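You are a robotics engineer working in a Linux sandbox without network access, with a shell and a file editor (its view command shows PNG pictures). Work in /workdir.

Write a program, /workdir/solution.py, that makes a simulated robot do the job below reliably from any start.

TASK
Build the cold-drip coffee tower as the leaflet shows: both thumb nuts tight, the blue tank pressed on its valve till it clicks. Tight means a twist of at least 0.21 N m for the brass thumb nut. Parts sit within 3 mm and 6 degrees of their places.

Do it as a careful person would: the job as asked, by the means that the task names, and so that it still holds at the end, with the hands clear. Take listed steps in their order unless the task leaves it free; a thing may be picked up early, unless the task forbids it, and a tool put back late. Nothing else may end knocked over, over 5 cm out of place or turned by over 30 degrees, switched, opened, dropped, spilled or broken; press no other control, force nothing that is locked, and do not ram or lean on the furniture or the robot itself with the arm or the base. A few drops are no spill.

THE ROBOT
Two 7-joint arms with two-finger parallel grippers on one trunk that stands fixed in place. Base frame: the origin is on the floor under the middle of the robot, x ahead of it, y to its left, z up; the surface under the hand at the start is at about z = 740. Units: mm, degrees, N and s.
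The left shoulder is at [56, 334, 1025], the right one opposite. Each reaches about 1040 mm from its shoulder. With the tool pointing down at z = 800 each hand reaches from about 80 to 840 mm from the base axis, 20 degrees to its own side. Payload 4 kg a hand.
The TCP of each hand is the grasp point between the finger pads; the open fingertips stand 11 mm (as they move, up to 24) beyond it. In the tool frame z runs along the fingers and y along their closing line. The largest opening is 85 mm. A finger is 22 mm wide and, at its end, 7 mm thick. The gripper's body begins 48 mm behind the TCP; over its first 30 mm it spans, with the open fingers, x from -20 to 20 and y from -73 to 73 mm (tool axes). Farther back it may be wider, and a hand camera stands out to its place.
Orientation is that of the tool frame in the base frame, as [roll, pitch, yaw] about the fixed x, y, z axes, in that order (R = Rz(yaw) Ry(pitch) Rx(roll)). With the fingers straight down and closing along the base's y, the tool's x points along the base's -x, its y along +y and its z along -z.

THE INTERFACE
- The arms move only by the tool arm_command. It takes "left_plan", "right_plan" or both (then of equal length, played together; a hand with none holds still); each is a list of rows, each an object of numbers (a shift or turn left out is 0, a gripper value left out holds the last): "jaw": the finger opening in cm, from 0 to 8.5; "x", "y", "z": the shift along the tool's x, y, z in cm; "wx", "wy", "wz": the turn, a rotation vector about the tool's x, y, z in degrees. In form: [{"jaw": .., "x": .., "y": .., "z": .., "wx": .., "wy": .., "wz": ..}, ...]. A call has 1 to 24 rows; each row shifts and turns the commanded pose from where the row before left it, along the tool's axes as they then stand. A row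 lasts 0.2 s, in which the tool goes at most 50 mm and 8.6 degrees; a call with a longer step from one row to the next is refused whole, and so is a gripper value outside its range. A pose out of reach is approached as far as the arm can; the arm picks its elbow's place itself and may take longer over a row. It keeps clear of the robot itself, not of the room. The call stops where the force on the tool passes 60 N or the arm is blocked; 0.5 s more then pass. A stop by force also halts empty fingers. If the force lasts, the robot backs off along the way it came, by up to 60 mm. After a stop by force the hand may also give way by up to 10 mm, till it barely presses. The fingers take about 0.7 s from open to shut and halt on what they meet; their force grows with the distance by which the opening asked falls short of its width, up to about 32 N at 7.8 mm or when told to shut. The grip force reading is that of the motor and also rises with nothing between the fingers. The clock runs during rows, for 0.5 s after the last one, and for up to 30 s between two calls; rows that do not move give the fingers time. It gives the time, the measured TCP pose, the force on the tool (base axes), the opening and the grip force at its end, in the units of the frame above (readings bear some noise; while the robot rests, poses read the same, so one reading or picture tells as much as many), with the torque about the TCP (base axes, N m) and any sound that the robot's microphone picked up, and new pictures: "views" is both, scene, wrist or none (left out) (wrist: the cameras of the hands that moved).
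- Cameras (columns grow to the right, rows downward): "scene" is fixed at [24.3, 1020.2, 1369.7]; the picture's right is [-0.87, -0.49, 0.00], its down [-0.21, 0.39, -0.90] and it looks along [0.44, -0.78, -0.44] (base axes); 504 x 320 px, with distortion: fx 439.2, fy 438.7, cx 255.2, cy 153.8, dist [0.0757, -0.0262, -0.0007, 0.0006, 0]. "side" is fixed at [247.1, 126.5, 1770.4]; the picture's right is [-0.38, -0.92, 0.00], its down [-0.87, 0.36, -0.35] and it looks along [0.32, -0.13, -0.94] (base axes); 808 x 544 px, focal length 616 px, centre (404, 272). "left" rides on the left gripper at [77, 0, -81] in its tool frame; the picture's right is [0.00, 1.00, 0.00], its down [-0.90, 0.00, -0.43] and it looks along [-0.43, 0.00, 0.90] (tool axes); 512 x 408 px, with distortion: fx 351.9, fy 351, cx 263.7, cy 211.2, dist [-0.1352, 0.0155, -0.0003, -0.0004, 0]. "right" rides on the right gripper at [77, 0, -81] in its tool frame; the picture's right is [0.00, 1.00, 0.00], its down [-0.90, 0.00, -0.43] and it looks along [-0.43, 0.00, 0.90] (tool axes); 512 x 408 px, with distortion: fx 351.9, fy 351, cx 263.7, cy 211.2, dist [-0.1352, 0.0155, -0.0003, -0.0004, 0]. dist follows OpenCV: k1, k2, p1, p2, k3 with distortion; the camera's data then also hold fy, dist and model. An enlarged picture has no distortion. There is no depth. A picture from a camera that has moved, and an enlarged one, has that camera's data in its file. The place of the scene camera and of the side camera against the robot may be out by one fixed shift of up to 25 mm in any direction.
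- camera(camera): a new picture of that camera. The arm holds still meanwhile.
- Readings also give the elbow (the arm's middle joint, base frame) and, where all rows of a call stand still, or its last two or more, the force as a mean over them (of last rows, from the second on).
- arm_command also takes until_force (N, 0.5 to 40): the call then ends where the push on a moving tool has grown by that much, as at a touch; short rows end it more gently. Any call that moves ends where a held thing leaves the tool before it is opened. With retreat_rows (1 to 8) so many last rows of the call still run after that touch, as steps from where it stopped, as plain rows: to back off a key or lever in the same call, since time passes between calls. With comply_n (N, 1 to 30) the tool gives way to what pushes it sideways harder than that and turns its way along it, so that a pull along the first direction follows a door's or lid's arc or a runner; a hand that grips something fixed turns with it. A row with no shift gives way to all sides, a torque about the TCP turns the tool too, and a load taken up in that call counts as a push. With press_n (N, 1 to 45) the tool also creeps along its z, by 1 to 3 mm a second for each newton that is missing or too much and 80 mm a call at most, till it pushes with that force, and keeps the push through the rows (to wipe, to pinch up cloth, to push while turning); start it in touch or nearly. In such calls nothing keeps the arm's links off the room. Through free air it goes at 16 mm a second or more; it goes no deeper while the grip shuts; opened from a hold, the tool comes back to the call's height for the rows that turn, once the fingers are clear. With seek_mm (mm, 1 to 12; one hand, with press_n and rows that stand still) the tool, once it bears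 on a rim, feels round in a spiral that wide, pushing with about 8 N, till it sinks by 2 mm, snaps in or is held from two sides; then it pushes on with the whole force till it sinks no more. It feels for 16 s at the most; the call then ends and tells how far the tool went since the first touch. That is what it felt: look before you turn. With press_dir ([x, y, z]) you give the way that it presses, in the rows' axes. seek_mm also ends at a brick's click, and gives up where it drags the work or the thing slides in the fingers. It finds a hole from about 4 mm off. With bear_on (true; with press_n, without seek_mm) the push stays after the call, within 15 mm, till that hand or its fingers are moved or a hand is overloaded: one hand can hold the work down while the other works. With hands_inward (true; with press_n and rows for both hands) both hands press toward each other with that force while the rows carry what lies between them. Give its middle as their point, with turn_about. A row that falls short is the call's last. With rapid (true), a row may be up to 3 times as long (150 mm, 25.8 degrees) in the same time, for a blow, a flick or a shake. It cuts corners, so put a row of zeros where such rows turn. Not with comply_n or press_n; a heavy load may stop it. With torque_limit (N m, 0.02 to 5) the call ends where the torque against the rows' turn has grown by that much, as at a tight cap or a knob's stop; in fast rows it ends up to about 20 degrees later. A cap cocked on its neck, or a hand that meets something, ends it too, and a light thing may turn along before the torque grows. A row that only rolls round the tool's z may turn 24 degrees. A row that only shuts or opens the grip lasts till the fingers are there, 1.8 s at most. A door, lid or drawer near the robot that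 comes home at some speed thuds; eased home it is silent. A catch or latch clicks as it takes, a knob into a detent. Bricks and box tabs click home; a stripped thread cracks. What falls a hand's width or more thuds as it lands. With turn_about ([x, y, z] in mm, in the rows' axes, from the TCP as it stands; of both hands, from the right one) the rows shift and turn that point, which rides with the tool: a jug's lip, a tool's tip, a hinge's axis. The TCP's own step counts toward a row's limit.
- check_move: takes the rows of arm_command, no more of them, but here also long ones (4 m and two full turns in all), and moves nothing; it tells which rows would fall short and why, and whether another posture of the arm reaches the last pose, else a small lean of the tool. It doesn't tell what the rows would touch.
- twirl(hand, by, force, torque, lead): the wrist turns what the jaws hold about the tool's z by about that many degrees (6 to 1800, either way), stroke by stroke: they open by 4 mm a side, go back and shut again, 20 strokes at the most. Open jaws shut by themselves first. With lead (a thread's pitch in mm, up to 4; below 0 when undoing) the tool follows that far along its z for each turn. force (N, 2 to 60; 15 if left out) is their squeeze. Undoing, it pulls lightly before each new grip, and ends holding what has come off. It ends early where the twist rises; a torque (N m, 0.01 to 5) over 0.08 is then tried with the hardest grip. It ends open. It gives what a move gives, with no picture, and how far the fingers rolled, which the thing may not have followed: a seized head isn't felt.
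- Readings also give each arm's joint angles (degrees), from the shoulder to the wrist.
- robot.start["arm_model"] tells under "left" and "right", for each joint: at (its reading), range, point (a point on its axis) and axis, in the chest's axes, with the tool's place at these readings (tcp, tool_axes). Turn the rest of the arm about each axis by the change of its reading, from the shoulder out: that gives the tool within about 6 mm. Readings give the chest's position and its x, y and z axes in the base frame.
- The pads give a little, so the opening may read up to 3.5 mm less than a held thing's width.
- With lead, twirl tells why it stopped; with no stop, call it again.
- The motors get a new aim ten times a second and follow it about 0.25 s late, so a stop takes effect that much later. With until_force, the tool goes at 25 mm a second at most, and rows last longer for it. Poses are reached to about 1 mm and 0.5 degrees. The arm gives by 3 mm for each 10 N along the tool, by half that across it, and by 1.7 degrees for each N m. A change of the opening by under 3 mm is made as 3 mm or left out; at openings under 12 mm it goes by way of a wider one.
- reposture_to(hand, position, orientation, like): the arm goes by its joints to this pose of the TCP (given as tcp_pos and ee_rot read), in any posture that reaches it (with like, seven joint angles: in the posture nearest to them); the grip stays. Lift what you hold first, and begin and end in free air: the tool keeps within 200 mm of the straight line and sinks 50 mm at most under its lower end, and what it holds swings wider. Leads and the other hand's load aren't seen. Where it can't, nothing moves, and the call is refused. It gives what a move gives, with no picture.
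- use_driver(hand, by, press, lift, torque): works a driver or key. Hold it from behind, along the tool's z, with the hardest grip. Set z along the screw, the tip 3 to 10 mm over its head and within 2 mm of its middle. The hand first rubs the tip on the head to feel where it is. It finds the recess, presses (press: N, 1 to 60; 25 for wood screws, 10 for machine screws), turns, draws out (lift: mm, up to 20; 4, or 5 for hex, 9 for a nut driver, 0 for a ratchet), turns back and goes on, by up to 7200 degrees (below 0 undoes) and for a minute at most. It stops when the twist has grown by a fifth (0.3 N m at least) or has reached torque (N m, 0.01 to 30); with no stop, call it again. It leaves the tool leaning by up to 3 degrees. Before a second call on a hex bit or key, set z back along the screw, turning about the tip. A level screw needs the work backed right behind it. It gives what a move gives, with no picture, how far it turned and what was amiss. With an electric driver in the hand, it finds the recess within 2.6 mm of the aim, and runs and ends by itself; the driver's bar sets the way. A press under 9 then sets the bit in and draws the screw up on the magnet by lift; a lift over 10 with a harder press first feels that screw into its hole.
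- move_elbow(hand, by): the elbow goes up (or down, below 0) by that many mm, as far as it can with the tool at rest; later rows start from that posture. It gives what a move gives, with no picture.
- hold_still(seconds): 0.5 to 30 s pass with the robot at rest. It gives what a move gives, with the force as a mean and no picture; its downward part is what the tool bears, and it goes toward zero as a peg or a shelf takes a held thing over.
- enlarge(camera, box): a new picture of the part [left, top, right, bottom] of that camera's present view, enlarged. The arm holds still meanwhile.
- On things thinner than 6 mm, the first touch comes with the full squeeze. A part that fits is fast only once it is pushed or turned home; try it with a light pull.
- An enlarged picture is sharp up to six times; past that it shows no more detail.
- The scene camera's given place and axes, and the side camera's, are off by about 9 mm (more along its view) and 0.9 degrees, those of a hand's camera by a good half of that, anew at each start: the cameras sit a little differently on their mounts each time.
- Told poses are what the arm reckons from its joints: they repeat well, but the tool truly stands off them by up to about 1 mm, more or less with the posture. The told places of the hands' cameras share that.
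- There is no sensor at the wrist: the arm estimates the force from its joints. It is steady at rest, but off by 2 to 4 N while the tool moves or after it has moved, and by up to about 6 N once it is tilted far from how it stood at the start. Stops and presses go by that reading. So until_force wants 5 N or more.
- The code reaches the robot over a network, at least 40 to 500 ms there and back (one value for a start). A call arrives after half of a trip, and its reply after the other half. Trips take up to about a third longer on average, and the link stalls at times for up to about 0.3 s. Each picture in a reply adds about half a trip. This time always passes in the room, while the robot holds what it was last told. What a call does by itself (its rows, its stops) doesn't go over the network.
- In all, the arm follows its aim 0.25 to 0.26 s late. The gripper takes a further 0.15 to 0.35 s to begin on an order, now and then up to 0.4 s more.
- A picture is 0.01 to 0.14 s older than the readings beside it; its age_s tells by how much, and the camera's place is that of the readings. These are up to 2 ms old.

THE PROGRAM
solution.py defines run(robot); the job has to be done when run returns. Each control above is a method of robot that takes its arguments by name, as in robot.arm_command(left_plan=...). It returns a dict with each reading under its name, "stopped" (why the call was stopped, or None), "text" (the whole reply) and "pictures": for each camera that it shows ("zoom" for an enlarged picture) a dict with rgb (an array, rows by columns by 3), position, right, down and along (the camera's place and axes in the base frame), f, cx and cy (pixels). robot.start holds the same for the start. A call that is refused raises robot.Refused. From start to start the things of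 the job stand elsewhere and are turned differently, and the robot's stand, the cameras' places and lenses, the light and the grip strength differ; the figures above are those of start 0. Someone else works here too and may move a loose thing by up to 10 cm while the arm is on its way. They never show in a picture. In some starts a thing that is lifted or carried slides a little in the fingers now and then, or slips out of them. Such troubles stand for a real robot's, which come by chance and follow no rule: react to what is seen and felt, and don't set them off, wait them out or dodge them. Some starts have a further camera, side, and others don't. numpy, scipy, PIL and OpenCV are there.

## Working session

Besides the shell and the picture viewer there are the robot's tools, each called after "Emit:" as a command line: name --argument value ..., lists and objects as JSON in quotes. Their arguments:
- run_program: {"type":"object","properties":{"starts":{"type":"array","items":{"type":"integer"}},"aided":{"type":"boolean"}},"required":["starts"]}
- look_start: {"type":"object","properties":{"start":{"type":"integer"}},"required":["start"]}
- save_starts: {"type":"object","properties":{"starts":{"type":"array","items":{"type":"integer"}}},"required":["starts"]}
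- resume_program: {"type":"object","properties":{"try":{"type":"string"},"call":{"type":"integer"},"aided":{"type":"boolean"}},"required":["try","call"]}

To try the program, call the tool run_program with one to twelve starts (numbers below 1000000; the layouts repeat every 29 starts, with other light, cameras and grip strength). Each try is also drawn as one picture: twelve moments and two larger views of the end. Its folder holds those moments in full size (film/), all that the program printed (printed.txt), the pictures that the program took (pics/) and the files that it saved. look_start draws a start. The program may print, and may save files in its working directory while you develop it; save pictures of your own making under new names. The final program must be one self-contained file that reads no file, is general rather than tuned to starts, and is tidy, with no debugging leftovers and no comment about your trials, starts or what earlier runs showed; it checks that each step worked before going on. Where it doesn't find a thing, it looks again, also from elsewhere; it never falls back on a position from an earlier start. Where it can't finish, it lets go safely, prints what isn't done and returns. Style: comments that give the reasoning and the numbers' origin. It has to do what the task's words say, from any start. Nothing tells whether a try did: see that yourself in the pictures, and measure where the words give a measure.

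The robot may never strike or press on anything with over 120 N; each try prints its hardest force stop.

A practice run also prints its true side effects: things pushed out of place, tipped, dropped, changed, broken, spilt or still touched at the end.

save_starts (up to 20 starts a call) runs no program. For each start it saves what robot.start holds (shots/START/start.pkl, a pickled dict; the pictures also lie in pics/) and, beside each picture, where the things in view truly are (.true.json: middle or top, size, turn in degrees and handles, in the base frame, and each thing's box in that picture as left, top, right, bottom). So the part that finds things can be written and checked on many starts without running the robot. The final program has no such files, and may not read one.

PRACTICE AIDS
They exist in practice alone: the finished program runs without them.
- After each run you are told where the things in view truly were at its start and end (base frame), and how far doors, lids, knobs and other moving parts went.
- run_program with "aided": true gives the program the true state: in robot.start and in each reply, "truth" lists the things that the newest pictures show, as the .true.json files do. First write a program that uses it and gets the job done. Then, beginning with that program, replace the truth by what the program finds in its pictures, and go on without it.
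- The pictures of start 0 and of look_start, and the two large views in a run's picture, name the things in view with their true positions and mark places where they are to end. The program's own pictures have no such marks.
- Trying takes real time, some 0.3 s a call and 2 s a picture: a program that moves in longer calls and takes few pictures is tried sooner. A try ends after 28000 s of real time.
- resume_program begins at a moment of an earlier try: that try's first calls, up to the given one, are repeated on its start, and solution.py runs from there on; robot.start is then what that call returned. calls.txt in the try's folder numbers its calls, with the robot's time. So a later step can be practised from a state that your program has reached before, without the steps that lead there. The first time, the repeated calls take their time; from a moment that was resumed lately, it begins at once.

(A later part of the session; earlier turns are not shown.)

```bash
cd /workdir; cat src/a_model.py src/b_vision.py
```

```text
"""Builds the cold-drip coffee tower with the two hand cameras.

The table is surveyed, each camera's mount is calibrated, and the parts are
stacked in the leaflet's order. Every part is looked at before it is gripped,
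in the hand, and in its seat. Lengths are mm, angles degrees, forces N.

A hand's pose is (x, y, z, azimuth, pitch): the azimuth is the direction of the
camera's side of the gripper, and the pitch swings the fingertips that way. The
closing line stays level, so a part set down at the pitch it was picked with
stands upright.
"""
import re
from collections import Counter
from contextlib import contextmanager, suppress
from copy import copy
from dataclasses import dataclass, replace
from functools import lru_cache
from itertools import combinations

import cv2
import numpy as np
from scipy.ndimage import maximum_filter
from scipy.optimize import least_squares, milp
from scipy.spatial import ConvexHull
from scipy.spatial.transform import Rotation

TABLE = 740.0


class Trouble(Exception):
    """A step did not work out; the message says how."""


# ---------------------------------------------------------------- geometry

def wrap(angle):
    return (angle + 180) % 360 - 180


def heading(angle):
    """Level unit vectors for an array of azimuths."""
    a = np.radians(angle)
    return np.stack([np.cos(a), np.sin(a), 0 * a], -1)


def unit(v):
    return v / np.linalg.norm(v, axis=-1, keepdims=True)


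def spin(rotvec):
    return Rotation.from_rotvec(rotvec, degrees=True).as_matrix()


def angle_about(a, b, axis):
    return np.degrees(np.arctan2((np.cross(a, b) * axis).sum(-1), (a * b).sum(-1)))


def tool_axes(pose):
    """The tool's axes, as columns, for an array of poses."""
    out = heading(pose[..., 3])
    pitch = np.radians(pose[..., 4:5])
    x = out * np.cos(pitch) + UP * np.sin(pitch)
    z = out * np.sin(pitch) - UP * np.cos(pitch)
    return np.stack([x, np.cross(z, x), z], -1)


def moved(pose, shift):
    return pose + np.append(shift, [0, 0])


def grid(*axes):
    return np.stack(np.meshgrid(*axes, indexing="ij"), -1).reshape(-1, len(axes))


def spaced(low, high, step):
    return np.linspace(low, high, int(np.ceil((high - low) / step)) + 1)


UP = np.array([0.0, 0.0, 1.0])

# ------------------------------------------------------------------- parts

ALL, NEAR, FAR = 0, 1, -1  # the half of a rim that the part itself leaves in view
POST = 70.0                # the posts stand this far to each side of the ring


@dataclass(frozen=True)
class Kind:
    """A part's shape in its own frame: origin under its middle, x along it."""
    solids: tuple        # (x, half length, half width, rounding, top)
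    rims: tuple = ()     # circular edges (x, radius, height, half in view)
    walls: tuple = ()    # cylinders seen in outline (x, radius, bottom, top)
    lines: tuple = ()    # straight edges (from, to)
    profile: tuple = ()  # a round part's whole contour (radius, height), for when it has fallen
    rings: tuple = ()    # further circles on that contour and in its ends
    rests: tuple = ()    # tilts in which it can lie, or from which it drops onto its foot
    face: tuple = ()     # a circle on which its colour shows (x, radius, height)
    tint: tuple = ()     # log ratios of that colour to the table's: green, red/green, blue/green
    width: float = 0.0   # its width where it is gripped
    tip: float = 0.0     # the fingertips' height over its foot
    offset: float = 0.0  # the grip's distance from its middle, camera side
    lean: float = 45.0   # the largest pitch that it can be seated with
    seat: float = 0.0    # its foot's height over the table in the tower
    lead: float = 0.0    # the way down from the first possible touch to the seat

    @property
    def oblong(self):
        return self.solids[0][1] > 0

    @property
    def top(self):
        return max(solid[4] for solid in self.solids)

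    @property
    def radius(self):
        return max(np.hypot(s[1], s[2]) + s[3] for s in self.solids)

    @property
    def hub(self):
        """The height of the middle of its widest stretch."""
        heights = [z for radius, z in self.profile if radius > self.radius - 1]
        return (heights[0] + heights[-1]) / 2


def cylinder(radius, top, x=0.0):
    return x, 0.0, 0.0, radius, top


def outline(half_length, half_width, z):
    corners = [(half_length * a, half_width * b, z) for a, b in ((1, 1), (-1, 1), (-1, -1), (1, -1))]
    return tuple(zip(corners, corners[1:] + corners[:1]))


def at_posts(*features):
    return tuple((x, *rest) for x in (-POST, POST) for rest in features)


# The sizes are measured on the parts from several sides, to about 0.2 mm.
KINDS = {
    "base": Kind(
        face=(0, 21, 22), tint=(-0.8, 0.39, -0.33),
        solids=((0, 100, 55, 0, 22), cylinder(33, 29))
        + at_posts((0, 0, 11, 113), (0, 0, 8, 196), (0, 0, 4, 218)),
        rims=((0, 29.5, 29, ALL), (0, 33, 29, ALL))
        + at_posts((11, 22, NEAR), (11, 113, NEAR), (8, 195, ALL), (3, 218, ALL)),
        walls=at_posts((11, 22, 112), (8, 113, 195), (4, 196, 217)),
        lines=outline(100, 55, 22)),
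    "post": Kind(
        solids=(cylinder(8, 218),),
        rims=((0, 3, 218, ALL), (0, 8, 195, ALL)),
        walls=((0, 8, 170, 195), (0, 4, 196, 217)), width=16, tip=160),
    "carafe": Kind(
        profile=((27.3, 0), (28.5, 1.2), (28.6, 40), (28.7, 50), (28.4, 60)), rings=((28.5, 4), (25.3, 59.5)),
        rests=(90, 180),
        face=(0, 14, 3), tint=(-0.15, -0.06, 0.04),
        solids=(cylinder(28.5, 60),),
        rims=((0, 28.5, 60, ALL), (0, 25.5, 60, ALL), (0, 28.7, 50, ALL), (0, 28.7, 40, ALL),
              (0, 28.5, 3, NEAR)),
        width=57, tip=40, seat=22, lead=7),
    "funnel": Kind(
        profile=((24, 0), (25, 8), (28.5, 8), (28.5, 16)), rings=((5, 0), (25, 16)), rests=(78, 180),
        face=(0, 14, 6), tint=(-1.6, 0, 0.07),
        solids=(cylinder(28.5, 16),),
        rims=((0, 28.5, 16, ALL), (0, 25, 16, ALL), (0, 18, 8, FAR), (0, 5, 0, ALL),
              (0, 28.5, 8, NEAR)),
        width=57, tip=7.5, seat=74, lead=8),
    "dark board": Kind(
        face=(42, 14, 12), tint=(-0.5, 0.35, -0.3),
        solids=((0, 90, 29, 0, 12),),
        rims=((0, 22.4, 12, ALL),) + at_posts((8.5, 12, ALL)),
        lines=outline(90, 29, 12), width=58, tip=2, offset=22, seat=112, lead=106),
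    "cup": Kind(
        profile=((20.5, 0), (22, 1.5), (22, 22), (27, 22), (27, 54)), rings=((23.7, 53.3),), rests=(77, 90, 180),
        face=(0, 14, 22), tint=(-0.8, 0.55, -0.78),
        solids=(cylinder(27, 54),),
        rims=((0, 27, 54, ALL), (0, 24, 53.2, ALL), (0, 24, 26.5, ALL), (0, 18.7, 21.5, FAR),
              (0, 27, 21.5, NEAR)),
        width=54, tip=36, seat=102, lead=22),
    "filter": Kind(
        profile=((17.7, 0), (18, 2.5), (2.5, 2.5), (2.5, 29.5), (6.5, 29.5), (6.5, 40.3), (5.3, 41.5)),
        rests=(12, 107, 180),
        face=(0, 13, 3), tint=(-0.2, -0.03, 0.09),
        solids=(cylinder(18, 3), cylinder(6.4, 42)),
        rims=((0, 18, 2.5, ALL), (0, 6.4, 40.5, ALL), (0, 5.5, 41.5, ALL), (0, 6.3, 29.7, NEAR)),
        walls=((0, 6.4, 30, 40),), width=13, tip=32, lean=5, seat=105.5, lead=51),
    "spreader": Kind(
        profile=((23, 0), (23.5, 7), (28.1, 7), (28.1, 15)), rings=((25, 15),), rests=(78, 180),
        face=(0, 21, 10), tint=(0.32, 0.04, -0.03),
        solids=(cylinder(28.1, 15),),
        rims=((0, 28.1, 15, ALL), (0, 25, 15, ALL), (0, 20, 6.5, FAR), (0, 28.1, 7, NEAR)),
        width=56, tip=6.5, seat=149, lead=7),
    "pale board": Kind(
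        face=(42, 14, 12), tint=(0.45, 0.13, -0.35),
        solids=((0, 90, 29, 0, 12),),
        rims=((0, 8.4, 12, ALL),) + at_posts((4.5, 12, ALL)),
        lines=outline(90, 29, 12), width=58, tip=2, seat=196, lead=22),
    "nut": Kind(
        profile=((8.7, 0), (8.7, 4), (13.7, 4), (13.7, 14)), rings=((4.8, 0), (4.4, 14)), rests=(90, 180),
        face=(0, 9.5, 14), tint=(-0.1, 0.3, -1.25),
        solids=(cylinder(14, 14),),
        rims=((0, 13.7, 14, ALL), (0, 4.4, 14, ALL), (0, 13.6, 4, NEAR)),
        width=28, tip=3, lean=0, seat=215, lead=3),
    "valve": Kind(
        profile=((2, 0), (8, 6), (8, 22), (18.8, 22), (18.8, 26), (7, 26), (7, 41), (5.7, 42)),
        rings=((7.1, 31.3), (7.1, 32.6)), rests=(57, 127, 180),
        face=(0, 13, 26), tint=(0, 0.05, -0.07),
        solids=(cylinder(19, 26), cylinder(7, 42)),
        rims=((0, 18.8, 26, ALL), (0, 5.7, 42, ALL), (0, 7, 41, ALL), (0, 7, 32, NEAR)),
        walls=((0, 7, 26, 41),), width=14, tip=29, seat=186, lead=22),
    "tank": Kind(
        profile=((28.5, 0), (28.5, 66)), rings=((7.5, 0), (25.5, 65.5)), rests=(90, 180),
        face=(0, 14, 33), tint=(-0.6, -0.52, 0.42),
        solids=(cylinder(28.5, 66),),
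        rims=((0, 28.5, 66, ALL), (0, 25.5, 65.3, ALL), (0, 28.5, 1, NEAR), (0, 25.5, 12, FAR)),
        walls=((0, 28.5, 0, 66),), width=57, tip=42, seat=212, lead=16),
    "lid": Kind(
        profile=((24.3, 0), (25, 7), (28.5, 7), (28.5, 11.2), (8, 12), (8, 22), (6, 24)), rests=(70, 150, 180),
        face=(0, 19, 12), tint=(-0.8, 0.4, -0.34),
        solids=(cylinder(28.5, 12), cylinder(8, 24)),
        rims=((0, 28.5, 11.2, ALL), (0, 6, 24, ALL), (0, 8, 22, ALL), (0, 8, 12, NEAR)),
        width=16, tip=14, seat=271, lead=7),
    "tube": Kind(
        face=(0, 11, 28), tint=(0.4, 0.13, -0.35),
        solids=(cylinder(14, 29),),
        rims=((0, 13.7, 28, ALL), (0, 8.5, 28, ALL))),
    "leaflet": Kind(
        solids=tuple((97 + d / 2, 97 - d / 2, 210, 0, 2 * d + 45) for d in range(0, 111, 22)),
        lines=(((0, -210, 0), (0, 210, 0)), ((0, -210, 0), (100, -210, 198)), ((0, 210, 0), (100, 210, 198)))),
}


@dataclass(eq=False)
class Thing:
    name: str
    place: np.ndarray  # the middle of its foot
    axes: np.ndarray
    fallen: bool = False

    @property
    def kind(self):
        return KINDS[self.name]

    @property
    def yaw(self):
        return np.degrees(np.arctan2(-self.axes[0, 1], self.axes[1, 1]))

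    @property
    def tilt(self):
        return np.degrees(np.arccos(np.clip(self.axes[2, 2], -1, 1)))

    @property
    def middle(self):
        return self.to_world(UP * self.kind.top / 2)

    @property
    def bottom(self):
        return self.corners()[:, 2].min()

    @property
    def width(self):
        """Its width between the fingers; a fallen part is taken where it is widest."""
        return 2 * self.kind.radius if self.fallen else self.kind.width

    @property
    def astray(self):
        """Whether it does anything but stand on the table."""
        return self.fallen or self.place[2] > TABLE + 2

    def is_at(self, seat):
        """Whether it is in a seat; on the seat's rim it would be, or seem, 3 mm or more away."""
        miss = self.place - seat.place
        if self.name == "nut":  # at any height on its thread
            miss[2] = max(miss[2], 0)
        return not self.fallen and np.linalg.norm(miss) < 2.8 and self.place[2] > seat.place[2] - 10

    def to_world(self, points):
        return self.place + np.asarray(points, float) @ self.axes.T

    def footing(self, index=0):
        """Points round the foot of one of its solids."""
        x, half_length, half_width, radius, _ = self.kind.solids[index]
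        if radius:
            return self.to_world([x, 0, 0] + radius * heading(spaced(0, 340, 20)))
        sides = [np.linspace(a, b, 20) for a, b in outline(half_length, half_width, 0)]
        return self.to_world([x, 0, 0] + np.vstack(sides))

    def bodies(self):
        """For each of its solids, points whose hull holds it."""
        if self.fallen:
            circles = [self.to_world(radius * heading(spaced(0, 340, 20)) + UP * z) for radius, z in self.kind.profile]
            return [np.vstack(pair) for pair in zip(circles, circles[1:])]
        return [np.vstack([self.footing(i), self.footing(i) + solid[4] * self.axes[:, 2]])
                for i, solid in enumerate(self.kind.solids)]

    def corners(self):
        return np.vstack(self.bodies())

    def overlaps(self, other):
        return any(next(a.gaps(np.vstack([b.middle, (b.middle + 3 * b.bodies()[0]) / 4])))[0].min() <= 0
                   for a, b in ((self, other), (other, self)))

    def gaps(self, points, posts_only=False):
        """For each of its solids: the points' level distance from it, and its top."""
        if self.fallen:
            spread = np.linalg.norm((self.corners() - self.middle)[:, :2], axis=1).max()
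            yield np.linalg.norm((points - self.middle)[..., :2], axis=-1) - spread, self.corners()[:, 2].max()
            return
        local = (points - self.place) @ self.axes
        for x, half_length, half_width, radius, top in self.kind.solids:
            if posts_only and x == 0:
                continue
            along = np.maximum(abs(local[..., 0] - x) - half_length, 0)
            across = np.maximum(abs(local[..., 1]) - half_width, 0)
            yield np.hypot(along, across) - radius, self.place[2] + top

    def edges(self, eye):
        """Points on the edges that an eye there sees, and the edges' directions."""
        kind, eye = self.kind, (eye - self.place) @ self.axes
        rims, walls = kind.rims, kind.walls
        if self.fallen:
            rims = [(0, *circle, ALL) for circle in kind.profile + kind.rings]
            walls = [(0, radius, bottom, top) for (radius, bottom), (upper, top) in zip(kind.profile, kind.profile[1:])
                     if top > bottom + 2 and abs(upper - radius) < 1]
        points, tangents, lines = [], [], list(kind.lines)
        for x, radius, z, half in rims:
            out = heading(np.linspace(0, 360, int(16 + 1.5 * radius), endpoint=False))
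            rim = [x, 0, z] + radius * out
            seen = half * ((eye - rim) * out).sum(1) >= 0
            points.append(rim[seen])
            tangents.append(np.cross(UP, out[seen]))
        for x, radius, bottom, top in walls:
            distance = np.hypot(eye[0] - x, eye[1])
            if distance > 2 * radius:
                toward, aside = np.arctan2(eye[1], eye[0] - x), np.arccos(radius / distance)
                for out in heading(np.degrees([toward - aside, toward + aside])):
                    lines.append(([x, 0, bottom] + radius * out, [x, 0, top] + radius * out))
        for a, b in np.array(lines, float):
            count = int(np.clip(np.linalg.norm(b - a) / 5, 4, 24))
            points.append(np.linspace(a, b, count + 2)[1:-1])
            tangents.append(np.tile(unit(b - a), (count, 1)))
        points, tangents = np.vstack(points), np.vstack(tangents)
        if self.fallen:  # which of them it hides itself is found along the lines of sight
            x, y, z = (points[:, None] + unit(eye - points)[:, None] * np.geomspace(1, 60, 30)[:, None]).T
            radii, heights = np.transpose(kind.profile)
            seen = (np.hypot(x, y) > np.interp(z, heights, radii, 0, 0) - 0.3).all(0)
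            points, tangents = points[seen], tangents[seen]
        return self.to_world(points), tangents @ self.axes.T


def standing(name, xy, yaw=0.0, height=0.0):
    return Thing(name, np.array([xy[0], xy[1], TABLE + height], float), spin(UP * yaw))


def lying(name, xy, azimuth, tilt, floor=TABLE):
    """A round part with its middle over xy, tilted so that its foot points along the azimuth."""
    thing = Thing(name, np.zeros(3), spin(UP * azimuth) @ spin([0, -tilt, 0]), fallen=True)
    thing.place = np.append(xy[:2] - thing.middle[:2], floor - thing.bottom)
    return thing


# -------------------------------------------------------------------- hand

UPPER_ARM, FOREARM, WRIST = 420.8, 314.4, 309.5  # from the robot's arm model


def tip_length(opening):
    """How far the fingertips stand beyond the TCP; the linkage advances them as they shut."""
    return np.interp(opening, [10, 28, 40, 57, 70, 85], [24.3, 23.5, 22.3, 19.5, 16, 11])


@lru_cache
def finger_points(opening, side):
    """One finger with its links and its half of the palm, in the tool frame."""
    inner, tip = opening / 2, tip_length(opening)
    knuckle = max(inner + 35, 69)
    # Cuts across it, from the palm to the tip: z, half thickness in x, least and greatest y.
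    cuts = np.array([(-105, 20, 0, 38), (-90, 20, 0, knuckle), (-73, 20, 0, knuckle), (-48, 20, 0, inner + 35),
                     (tip - 45, 16, inner, inner + 35), (tip - 32, 13.5, inner, inner + 15),
                     (tip - 7, 11, inner, inner + 13), (tip, 11, inner, inner + 7)])
    layers = np.vstack([np.linspace(a, b, int((b[0] - a[0]) / 9) + 2)[1:] for a, b in zip(cuts, cuts[1:])])
    return np.vstack([grid([-half, 0, half], side * spaced(low, min(high, 75), 9), [z]) for z, half, low, high in layers])


def hand_points(openings):
    """Points on those faces of the hand that can come down on something."""
    def slab(x0, x1, half_width, *levels):
        return grid(spaced(x0, x1, 8), spaced(-half_width, half_width, 8), levels)

    ring = heading(spaced(0, 348, 12))
    body = [radius * ring + UP * z for radius, z in
            ((28, -105), (38, -105), (38, -125), (42, -150), (46, -190), (46, -240), (50, -300))]
    fingers = [finger_points(opening, side) for opening in openings for side in (1, -1)]
    return np.vstack([*fingers, *body,
                      slab(63, 98, 14, -83), slab(35, 63, 10, -112),     # camera and its strut
                      slab(-55, -31, 18, -84), slab(-55, -55, 18, -122),  # cable box
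                      slab(40, 80, 47, -145)])                            # the arm's vision module


def posture(side, pose, swivel=15):
    """Joint angles, shoulder-to-wrist distance, elbow and wrist for an array of poses.

    The elbow is taken as up and swivelled outward by some degrees, as the arm likes to stand.
    """
    axes = tool_axes(pose)
    shoulder = np.array([58, 335 * side, 1025])
    wrist = pose[..., :3] - WRIST * axes[..., 2]
    stretch = np.linalg.norm(wrist - shoulder, axis=-1, keepdims=True)
    line = (wrist - shoulder) / stretch
    outward = unit(np.cross(UP, line))
    rise = np.cos(np.radians(swivel)) * np.cross(line, outward) + np.sin(np.radians(swivel)) * side * outward
    along = np.minimum((UPPER_ARM ** 2 - FOREARM ** 2 + stretch ** 2) / (2 * stretch), UPPER_ARM - 1)
    elbow = shoulder + along * line + np.sqrt(UPPER_ARM ** 2 - along ** 2) * rise
    upper, fore, fingers = unit(elbow - shoulder), unit(wrist - elbow), axes[..., 2]
    hinges = [unit(np.cross(a, b)) for a, b in ((UP, upper), (upper, fore), (fore, fingers))]
    joints = np.stack([
        -side * np.degrees(np.arctan2(upper[..., 1], upper[..., 0])), angle_about(UP, upper, hinges[0]),
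        side * angle_about(hinges[0], hinges[1], upper), angle_about(upper, fore, hinges[1]),
        side * angle_about(hinges[1], hinges[2], fore), angle_about(fore, fingers, hinges[2]),
        side * angle_about(hinges[2], -axes[..., 1], fingers)], -1)
    return joints, stretch[..., 0], elbow, wrist


def skew(thing, azimuth):
    """How far an azimuth is off a board's length, whichever end it points to."""
    return wrap(2 * (azimuth - thing.yaw)) / 2 * thing.name.endswith("board")


def pad_pose(point, azimuth, pitch, width, floor):
    """Poses with a point 11 mm in from each edge of the pads, or as low as they may go over a floor."""
    pose = np.stack(np.broadcast_arrays(0.0, 0.0, 0.0, azimuth, pitch), -1)
    axes = tool_axes(pose)
    spare = point[..., 2:] - 11 * abs(axes[..., 2, :]).sum(-1, keepdims=True) - floor - 2
    pose[..., :3] = point - np.minimum(spare, 0) * UP - (tip_length(width - 1) - 11) * axes[..., 2]
    return pose


def grip_pose(thing, azimuth, pitch):
    """The poses that put the pads on a thing, for arrays of azimuths and pitches."""
    kind = thing.kind
    if thing.fallen:
        return pad_pose(thing.to_world(UP * kind.hub), azimuth, pitch, thing.width, thing.bottom)
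    azimuth, pitch = np.broadcast_arrays(azimuth, pitch)
    pose = np.stack([0 * pitch, 0 * pitch, 0 * pitch, azimuth, pitch], -1).astype(float)
    axes = tool_axes(pose)
    # A pitched pad touches nearer its low corner, so that it still covers flat parts.
    corner = np.minimum(7, pitch / 5)[..., None]
    height = kind.tip + (11 - corner) * np.sin(np.radians(pitch))[..., None]
    offset = kind.offset * heading(azimuth - skew(thing, azimuth))
    pose[..., :3] = (thing.place + height * UP + offset
                     + corner * axes[..., 0] - tip_length(kind.width - 1) * axes[..., 2])
    return pose


# ------------------------------------------------------------------ vision

SLIDE = np.eye(6)[:2]           # twists (shift, turn) of a round thing on a level
SLIDE_TURN = np.eye(6)[[0, 1, 5]]


class View:
    """An enlarged (so undistorted) picture of a hand camera."""

    def __init__(self, picture, arm):
        self.arm, self.rgb = arm, picture["rgb"]
        self.focal, self.centre = picture["f"], np.array([picture["cx"], picture["cy"]])
        self.told_place = np.array(picture["position"], float)
        self.told_axes = np.array([picture[k] for k in ("right", "down", "along")], float)
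        self.clear = np.ones(self.rgb.shape[:2], np.float32)
        for side in (1, -1):
            finger = finger_points(arm.opening, side)
            self.hide([arm.to_world(finger[(finger[:, 2] > -50) & (abs(finger[:, 1]) >= arm.opening / 2)])])

    @property
    def eye(self):
        return self.told_place + self.arm.mount[:3] @ self.told_axes

    def project(self, points):
        axes = spin(self.arm.mount[3:]) @ self.told_axes
        local = (points - self.eye) @ axes.T
        return self.focal * local[..., :2] / np.maximum(local[..., 2:], 1) + self.centre

    def hide(self, bodies):
        """Marks the parts of the picture that bodies with these corners cover."""
        self.clear, self.fields = self.clear.copy(), {}
        for corners in bodies:
            hull = cv2.convexHull(np.clip(self.project(corners), -9000, 9000).astype(np.int32))
            cv2.fillConvexPoly(self.clear, hull, 0)
        return self

    def sample(self, image, pixels):
        flat = pixels.reshape(-1, pixels.shape[-2], 2).astype(np.float32)
        rows = [cv2.remap(image, flat[i:i + 30000], None, cv2.INTER_LINEAR) for i in range(0, len(flat), 30000)]
        return np.concatenate(rows).reshape(pixels.shape[:-1] + image.shape[2:])

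    def edge_field(self, blur):
        """Edge directions as double-angle vectors, so that grain averages to nothing.

        Each edge is divided by the edge energy round it. Clear glass then counts as
        much as black plastic, whatever the light.
        """
        if 0 not in self.fields:
            image = cv2.GaussianBlur(self.rgb.astype(np.float32), (0, 0), 0.8)
            gx, gy = cv2.Scharr(image, -1, 1, 0) / 32, cv2.Scharr(image, -1, 0, 1) / 32
            xx, yy, xy = (gx * gx).sum(2), (gy * gy).sum(2), (gx * gy).sum(2)
            around = cv2.GaussianBlur(xx + yy, (0, 0), 3) + 3 * np.median(xx + yy) + 0.5
            self.fields[0] = np.dstack([xx - yy, 2 * xy]) * (self.clear / around)[..., None]
        if blur not in self.fields:
            self.fields[blur] = cv2.GaussianBlur(self.fields[0], (0, 0), blur)
        return self.fields[blur]

    def edge_match(self, points, tangents, blur=0):
        """How well an edge runs through each point: about 2 on a clean one, 0 on none."""
        pixels = self.project(points)
        dx, dy = np.moveaxis(self.project(points + 0.2 * tangents) - pixels, -1, 0)
        found = self.sample(self.edge_field(blur), pixels)
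        return (found[..., 0] * (dy * dy - dx * dx) - found[..., 1] * 2 * dx * dy) / (dx * dx + dy * dy + 1e-9)

    def circle_match(self, radius):
        """For each pixel, how well an edge runs round it at that many pixels."""
        y, x = np.mgrid[-int(radius) - 1:int(radius) + 2, -int(radius) - 1:int(radius) + 2]
        squared = x * x + y * y + 1e-6
        ring = np.maximum(0, 1 - abs(np.sqrt(squared) - radius))
        return sum(cv2.filter2D(self.edge_field(0.6)[..., i], -1, ring * wave / squared / ring.sum())
                   for i, wave in enumerate((x * x - y * y, 2 * x * y)))

    def shows(self, points):
        """The share of the points that are in the picture and not hidden."""
        return self.sample(self.clear, self.project(points)).mean()

    def colour(self, points):
        """The median log colour of the points in view, as green, red/green, blue/green."""
        pixels = self.project(points)
        seen = self.sample(self.rgb, pixels)[self.sample(self.clear, pixels) > 0.99]
        if len(seen) < 4:
            return np.full(3, np.nan)
        red, green, blue = np.median(np.log(seen + 12.0), 0)  # the 12 tames the grain in black
        return np.array([green, red - green, blue - green])

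    def tint(self, thing):
        """A thing's colour against the table round it, which cancels exposure and cast."""
        x, radius, z = thing.kind.face
        out = thing.footing() - thing.place
        return (self.colour(thing.to_world([x, 0, z] + radius * heading(spaced(0, 345, 15))))
                - self.colour(thing.place + out + 22 * unit(out)))


def fit(views, thing, twists, spans):
    """Moves a model along the given twists till its edges lie on those in the views.

    Returns the moved thing and its mean edge match, which is low if it is mostly hidden.
    """
    edges = [thing.edges(view.eye) for view in views]
    pivot = edges[0][0].mean(0)
    pixels = [np.linalg.norm(pivot - view.eye) / view.focal for view in views]  # their size there
    # Turns count by how far they move the thing's rim.
    per_unit = np.hypot(np.linalg.norm(twists[:, :3], axis=1),
                        np.radians(thing.kind.radius) * np.linalg.norm(twists[:, 3:], axis=1))
    spans = np.array(spans) * per_unit

    def matches(tries, step):
        motion = (tries / per_unit) @ twists
        turns, places = spin(motion[:, 3:]).transpose(0, 2, 1), (pivot + motion[:, :3])[:, None]
        return np.mean([view.edge_match((points - pivot) @ turns + places, tangents @ turns,
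                                        max(0.6, round(0.5 * step / pixel, 1))).mean(1)
                        for view, pixel, (points, tangents) in zip(views, pixels, edges)], 0)

    # A coarse search, whose best few peaks and the first guess are each refined.
    step = max(1.0, 1.5 * min(pixels), (np.prod(2 * spans) / 1500) ** (1 / len(spans)))
    ticks = [np.arange(-n, n + 1) * step for n in np.ceil(spans / step)]
    tries = grid(*ticks)
    score = matches(tries, step)
    peaks = np.flatnonzero(score == maximum_filter(score.reshape([len(t) for t in ticks]), 3).ravel())
    best = np.vstack([0 * spans, tries[peaks[np.argsort(-score[peaks])[:3]]]])
    while step > 0.3 * min(pixels):
        step /= 2
        tries = best[:, None] + grid(*[[-step, 0, step]] * len(spans))
        score = matches(np.vstack(tries), step).reshape(len(best), -1)
        best = tries[np.arange(len(best)), score.argmax(1)]
    motion = best[(score.max(1) - 0.1 * np.linalg.norm(best / spans.max(), axis=1)).argmax()] / per_unit @ twists
    turn = spin(motion[3:])
    found = replace(thing, place=pivot + motion[:3] + turn @ (thing.place - pivot), axes=turn @ thing.axes)
    total = seen = count = 0
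    for view in views:
        points, tangents = found.edges(view.eye)
        total += view.edge_match(points, tangents, 0.6).sum()
        seen += view.sample(view.clear, view.project(points)).sum()
        count += len(points)
    return found, total / max(seen, 0.35 * count)


# The hand's turn against the arm, its height, and its shift back and aside from a mark.
# Near and far sights part a turn of the camera from a shift; sights in the picture's
# corners give its roll and its shift along the view.
CALIBRATION_POSES = ((-105, 100, 60, 0), (-105, 110, 0, 60), (-105, 270, 0, 0),
                     (0, 270, 40, 110), (0, 270, 40, -110), (0, 100, 0, 0),
                     (105, 100, 60, 0), (105, 110, 0, -60), (105, 270, 0, 0))


def solve_mount(arm, mark, views):
    """Sets the mount and the mark's place so that all sights agree; False if they don't."""
    middle = mark.kind.rims[0][2] * UP
    for span in (13, 2, 1):
        sights = []
        for view in views:
            found, match = fit([view], mark, np.eye(6)[:3], [span, span, span / 2])
            if match > FOUND:
                sights.append((view, view.project(found.to_world(middle)), np.linalg.norm(found.to_world(middle) - view.eye)))
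        if len(sights) < len(views) - 2:
            break

        def misses(x):
            arm.mount, point = x[:6], np.append(x[6:], TABLE) + middle
            rows = [np.append((view.project(point) - pixel) * distance / view.focal,
                              0.2 * (np.linalg.norm(point - view.eye) - distance))  # size gives distance less well
                    for view, pixel, distance in sights]
            return np.concatenate(rows + [x[:3] * 0.03, x[3:6] * 0.2])

        result = least_squares(misses, np.append(arm.mount, mark.place[:2]), loss="soft_l1", f_scale=0.3)
        arm.mount, mark.place = result.x[:6], np.append(result.x[6:], TABLE)
    else:
        if np.percentile(abs(result.fun), 90) < 0.6:
            return True
    arm.mount = np.zeros(6)
    return False
```

```bash
cd /workdir; cat src/c_arm.py src/d_plan.py
```

```text
# --------------------------------------------------------------------- arm

MAX_STRETCH = 727.0  # shoulder to wrist; the elbow is then still bent by 17 degrees


class Arm:
    """One arm with its gripper and camera.

    Rows are relative, so a move to a pose starts from the measured one. That is
    right in free air only; in contact the arm is shifted by given amounts.
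    """

    def __init__(self, robot, name, readings):
        self.robot, self.name, self.readings = robot, name, readings
        self.side = 1 if name == "left" else -1
        self.mount = np.zeros(6)  # the camera's true shift and turn, in its own axes
        self.load = None          # the thing in the fingers
        self.origin = None        # the pose in which it was gripped
        self.least = 0.0          # the opening under which it is gone
        self.hold = None          # its place and axes in the tool frame
        self.bias = np.zeros(3)   # how far a sight of it in the air is off, in that frame
        self.match = 0.0          # its edge match when it was gripped
        self.clicked = False      # whether a click was heard since then
        lens = robot.start["pictures"][name]
        self.lens = lens
        self.lens_place = (np.array(lens["position"]) - self.place) @ self.axes
        self.lens_axes = np.array([lens[k] for k in ("right", "down", "along")]) @ self.axes

    def reading(self, key):
        return self.readings[f"{self.name}_{key}"]

    @property
    def place(self):
        return np.array(self.reading("tcp_pos"), float)

    @property
    def axes(self):
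        return Rotation.from_euler("xyz", self.reading("ee_rot"), degrees=True).as_matrix()

    @property
    def pose(self):
        axes = self.axes
        return np.append(self.place, np.degrees([np.arctan2(axes[0, 1], -axes[1, 1]),
                                                 np.arctan2(axes[2, 0], -axes[2, 2])]))

    @property
    def opening(self):
        return self.reading("width")

    @property
    def holding(self):
        return self.load is not None and self.opening > self.least

    def to_world(self, points):
        return self.place + points @ self.axes.T

    def held(self):
        """Where the load is now."""
        place, axes = self.hold
        return replace(self.load, place=self.to_world(place), axes=self.axes @ axes)

    def load_points(self):
        """The load's corners in the tool frame, as a list that is empty without one."""
        return [(self.held().corners() - self.place) @ self.axes] if self.load else []

    def take(self, thing, least):
        self.load, self.origin, self.least, self.clicked = thing, self.pose, least, False
        self.note_hold(thing)

    def note_hold(self, thing):
        self.hold = (thing.place - self.place) @ self.axes, self.axes.T @ thing.axes

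    def call(self, control, **arguments):
        try:
            reply = getattr(self.robot, control)(**arguments)
        except self.robot.Refused as refusal:
            raise Trouble(f"the {self.name} arm refused a move: {refusal}") from None
        self.readings.update(reply)
        self.clicked |= bool(re.search("heard:.*(snap|click)", reply["text"]))
        return reply

    def play(self, frames, jaw=None, **options):
        """Runs through (place, axes) frames, the first being where the tool is.

        Returns why the arm stopped, or None.
        """
        rows = []
        for (place, axes), (next_place, next_axes) in zip(frames, frames[1:]):
            shift = (next_place - place) @ axes / 10
            turn = Rotation.from_matrix(axes.T @ next_axes).as_rotvec(degrees=True)
            rows.append(dict(zip(("x", "y", "z", "wx", "wy", "wz"), map(float, [*shift, *turn]))))
        if jaw is not None:
            rows[0]["jaw"] = float(jaw) / 10
        for first in range(0, len(rows), 24):
            reply = self.call("arm_command", **{f"{self.name}_plan": rows[first:first + 24]}, **options)
            if reply["stopped"]:
                return reply["stopped"]
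        return None

    def follow(self, path, speed=40.0, **options):
        """Follows a list of poses, the first being the present one, easing in and out."""
        path = np.array(path, float)
        steps = np.diff(path, axis=0)
        rows = np.maximum(np.linalg.norm(steps[:, :3], axis=1) / speed, np.linalg.norm(steps[:, 3:], axis=1) / 7)
        clock = np.append(0, np.cumsum(rows + 1e-6))
        pace = np.ones(1) / 3
        while pace.sum() < clock[-1]:
            ramp = np.arange(1, len(pace) + 2) / 3
            pace = np.minimum(1, np.minimum(ramp, ramp[::-1]))
        ticks = np.cumsum(pace) * clock[-1] / pace.sum()
        poses = np.stack([np.interp(ticks, clock, column) for column in path.T], -1)
        return self.play([(self.place, self.axes), *zip(poses[:, :3], tool_axes(poses))], **options)

    def move_to(self, pose, **options):
        start = self.pose
        start[3] = pose[3] + wrap(start[3] - pose[3])
        return self.follow([start, pose], **options)

    def shift(self, vector, speed=30.0, **options):
        count = int(np.ceil(np.linalg.norm(vector) / speed + 1e-6))
        return self.play([(self.place + vector * i / count, self.axes) for i in range(count + 1)], **options)

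    def settle(self, pose):
        """Brings the tool within 0.3 mm of a pose.

        The joints stick for steps under about 1 mm, so each correction is made at the
        end of a 4 mm swing that always comes from the same side.
        """
        goal = tool_axes(pose)
        swing = 4 * heading(self.bearing(pose) + 135) + 4 * UP
        for attempt in range(7):
            miss = pose[:3] - self.place
            twist = Rotation.from_matrix(goal @ self.axes.T).as_rotvec(degrees=True)
            if np.hypot(*miss[:2]) < 0.3 and abs(miss[2]) < 1 and np.linalg.norm(twist) < 0.3:
                return
            if np.linalg.norm(miss) > 20 or np.linalg.norm(twist) > 6:
                raise Trouble(f"the {self.name} arm does not get to its place")
            gain = 0.7 if attempt else 1.0
            away = self.place + swing, spin(UP) @ self.axes
            self.play([(self.place, self.axes), away, away,
                       (self.place + gain * miss, spin(gain * twist) @ self.axes)])

    def seek(self):
        """Feels round for the hole that the load has just missed, pressing straight down."""
        self.play([(self.place, self.axes)] * 2, press_n=10, seek_mm=4, press_dir=(-UP @ self.axes).tolist())

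    def set_jaw(self, opening):
        return self.play([(self.place, self.axes)] * 2, jaw=opening)

    def bearing(self, pose):
        return np.degrees(np.arctan2(pose[..., 1] - 335 * self.side, pose[..., 0] - 58))

    def reposture(self, pose):
        """Goes to a pose by the joints, into the posture that the planner counts on, if there is a way."""
        angles = Rotation.from_matrix(tool_axes(pose)).as_euler("xyz", degrees=True)
        with suppress(Trouble):
            self.call("reposture_to", hand=self.name, position=pose[:3].tolist(), orientation=angles.tolist(),
                      like=posture(self.side, pose)[0].tolist())

    def look(self, points=None, margin=0.0):
        """A picture of all that the camera sees, or enlarged round the given points."""
        size = np.array(self.lens["rgb"].shape[1::-1], float)
        low, high = np.zeros(2), size
        if points is not None:
            local = ((points - self.place) @ self.axes - self.lens_place) @ self.lens_axes.T
            local[:, 2] = np.maximum(local[:, 2], 20)
            pixels = cv2.projectPoints(local, np.zeros(3), np.zeros(3), np.array(
                [[self.lens["f"], 0, self.lens["cx"]], [0, self.lens["fy"], self.lens["cy"]], [0, 0, 1]]),
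                np.array(self.lens["dist"], float))[0][:, 0]
            pad = margin * self.lens["f"] / local[:, 2].mean()
            low, high = np.clip(pixels.min(0) - pad, 0, size), np.clip(pixels.max(0) + pad, 0, size)
            half = size / 2 * np.clip(((high - low) / size).max(), 1 / 6, 1)
            middle = np.clip((low + high) / 2, half, size - half)
            low, high = middle - half, middle + half
        reply = self.robot.enlarge(camera=self.name, box=[*map(float, low), *map(float, high)])
        return View(reply["pictures"]["zoom"], self)


# ---------------------------------------------------------------- planning

PITCHES = np.array([0, 5, 12, 20, 28, 36, 44])
SWING = np.linspace(-44, 60, 14)  # pitches for a fallen part; beyond them the hand meets the table
CARRY = 80.0  # the least height of hand and load in transit: the tallest loose part has 66


def open_width(thing, askew=0.0):
    return min(85, thing.width + 16 + abs(askew) / 2)


def arm_points(side, poses, openings, load=()):
    """World points of hand, load (given in the tool frame) and forearm, for each pose."""
    points = np.vstack([hand_points({round(opening) for opening in openings}), *load])
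    points = [poses[:, None, :3] + points @ tool_axes(poses).transpose(0, 2, 1)]
    for swivel in (10, 45):  # the arm picks its elbow's place itself
        _, _, elbow, wrist = posture(side, poses, swivel)
        forearm = wrist[:, None] + np.linspace(-0.1, 0.7, 9)[:, None] * (elbow - wrist)[:, None] - 55 * UP
        aside = 30 * unit(np.cross(UP, elbow - wrist))[:, None]
        points += [forearm, forearm + aside, forearm - aside]
    return np.hstack(points)


def safe_height(points, poses, things):
    """The TCP heights at which those points pass well over or beside everything."""
    rise = TABLE + CARRY - points[..., 2].min(1)
    for thing in things:
        if thing.place[2] + thing.kind.top > TABLE + CARRY - 14:
            for gap, top in thing.gaps(points):
                rise = np.maximum(rise, np.where(gap < 22, top + 14 - points[..., 2], -np.inf).max(1))
    return poses[:, 2] + rise


def clearance(points, things, touched):
    """The least distance from each set of points to the things.

    All moves to and from a grip are vertical, so a thing counts as filling the space
    under it. Of the things that are meant to be touched, only the posts count.
    """
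    least = np.full(len(points), 25.0)
    low, high = points.min((0, 1)), points.max((0, 1))
    for thing in things:
        reach = np.linalg.norm(thing.corners()[:, :2] - thing.place[:2], axis=1).max() + 25
        if (thing.place[:2] > low[:2] - reach).all() and (thing.place[:2] < high[:2] + reach).all():
            near = points[:, points[..., 2].min(0) < thing.place[2] + thing.kind.top + 25]
            for gap, top in thing.gaps(near, posts_only=thing in touched):
                least = np.minimum(least, np.maximum(gap, near[..., 2] - top).min(1, initial=25))
    return least


def strain(side, poses):
    """A cost for postures near the arm's limits, infinite beyond them."""
    joints, stretch, _, _ = posture(side, poses)
    fine = ((stretch < MAX_STRETCH) & (joints[..., 3] < 138) & (abs(joints[..., 4]) < 95)
            & (joints[..., 5] > 15) & (joints[..., 5] < 110) & (abs(joints[..., 6]) < 150))
    return np.where(fine, (joints[..., 6] / 110) ** 2 + np.maximum(0, stretch - 695) / 15, np.inf)


def rate_poses(side, poses, openings, things, touched=(), load=None):
    """Costs for coming down into poses and going up again, infinite where there is no room.

    The load is given by its points for each pose.
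    """
    cost = strain(side, poses) + abs(poses[:, 4]) / 12
    keep = np.isfinite(cost)
    if keep.any():
        poses = poses[keep]
        points = arm_points(side, poses, openings)
        room = clearance(points, things, touched)
        if load is not None:
            points = np.hstack([points, load[keep]])
        poses[:, 2] = np.maximum(poses[:, 2], safe_height(points, poses, things))
        cost[keep] += np.where(room > 3, 30 / np.maximum(room - 2, 1), np.inf) + strain(side, poses)
    return cost


def rate_grips(side, thing, things, touched=(), askew=0.0):
    """Azimuths for holding a standing thing at its place, and their costs by pitch and azimuth.

    A board is held with the hand along it. If the hand comes askew, the fingers swing
    the board square as they shut, and it needs room for that.
    """
    turns = np.arange(0, 360, 7.5)
    if thing.name.endswith("board"):
        turns = np.unique(grid([0, 180], [-askew, askew]).sum(1))
    azimuths = wrap(thing.yaw + turns)
    poses = grip_pose(thing, azimuths[None], PITCHES[:, None]).reshape(-1, 5)
    swung = thing.place + (thing.footing() - thing.place) @ spin(-skew(thing, poses[:, 3:4]) * UP)
    if thing.name == "post":  # which the shut fingers do touch, and which is not carried
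        cost = rate_poses(side, poses, [open_width(thing)], things)
    else:
        cost = rate_poses(side, poses, [thing.width, open_width(thing, askew)], things, touched, swung)
    if askew:
        cost[clearance(swung, things, touched) < 3] = np.inf
    return azimuths, cost.reshape(len(PITCHES), -1)


def spread_out(spots, score, count):
    """The spots with the lowest scores, no two of them alike."""
    chosen, score = [], score.copy()
    while len(chosen) < count and np.isfinite(score).any():
        chosen.append(spots[score.argmin()])
        score[np.linalg.norm(spots - chosen[-1], axis=1) < 35] = np.inf
    return chosen


def post_of(base, along):
    return standing("post", base.to_world([along, 0, 0]), base.yaw)


def barrow_stages(base, end, pull, swing):
    """The base's places while one end is led round and the other trails like a barrow's wheel."""
    yaws = base.yaw + np.linspace(0, swing, 11)
    ways, half_length = end * heading(yaws), base.kind.solids[0][1]
    trail = np.cumsum(np.vstack([0 * UP, ways[1:] + ways[:-1]]), 0) * pull / 20
    return [standing("base", place, yaw) for place, yaw in zip(base.place + trail + half_length * (ways - ways[0]), yaws)]


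@dataclass
class Move:
    """One pick and place."""
    cost: float
    arm: Arm = None
    pitch: float = 0.0
    azimuth: float = 0.0      # at the pick
    end_azimuth: float = 0.0
    goal: Thing = None


@dataclass
class Shunt:
    """A pick and place by poses, with a grip that has no known hold on the part."""
    cost: float
    arm: Arm = None
    opening: float = 0.0
    start: np.ndarray = None
    end: np.ndarray = None
    goal: Thing = None


def best_move(starts, ends, goal, lean=90):
    """The cheapest hand and pitch, from rate_grips results by arm for both ends."""
    best = Move(np.inf)
    for arm, (azimuths, costs) in starts.items():
        end_azimuths, end_costs = ends[arm]
        totals = np.where(PITCHES <= lean, costs.min(1) + end_costs.min(1), np.inf)
        i = totals.argmin()
        if totals[i] < best.cost:
            best = Move(totals[i], arm, PITCHES[i], azimuths[costs[i].argmin()],
                        end_azimuths[end_costs[i].argmin()], goal)
    return best
```

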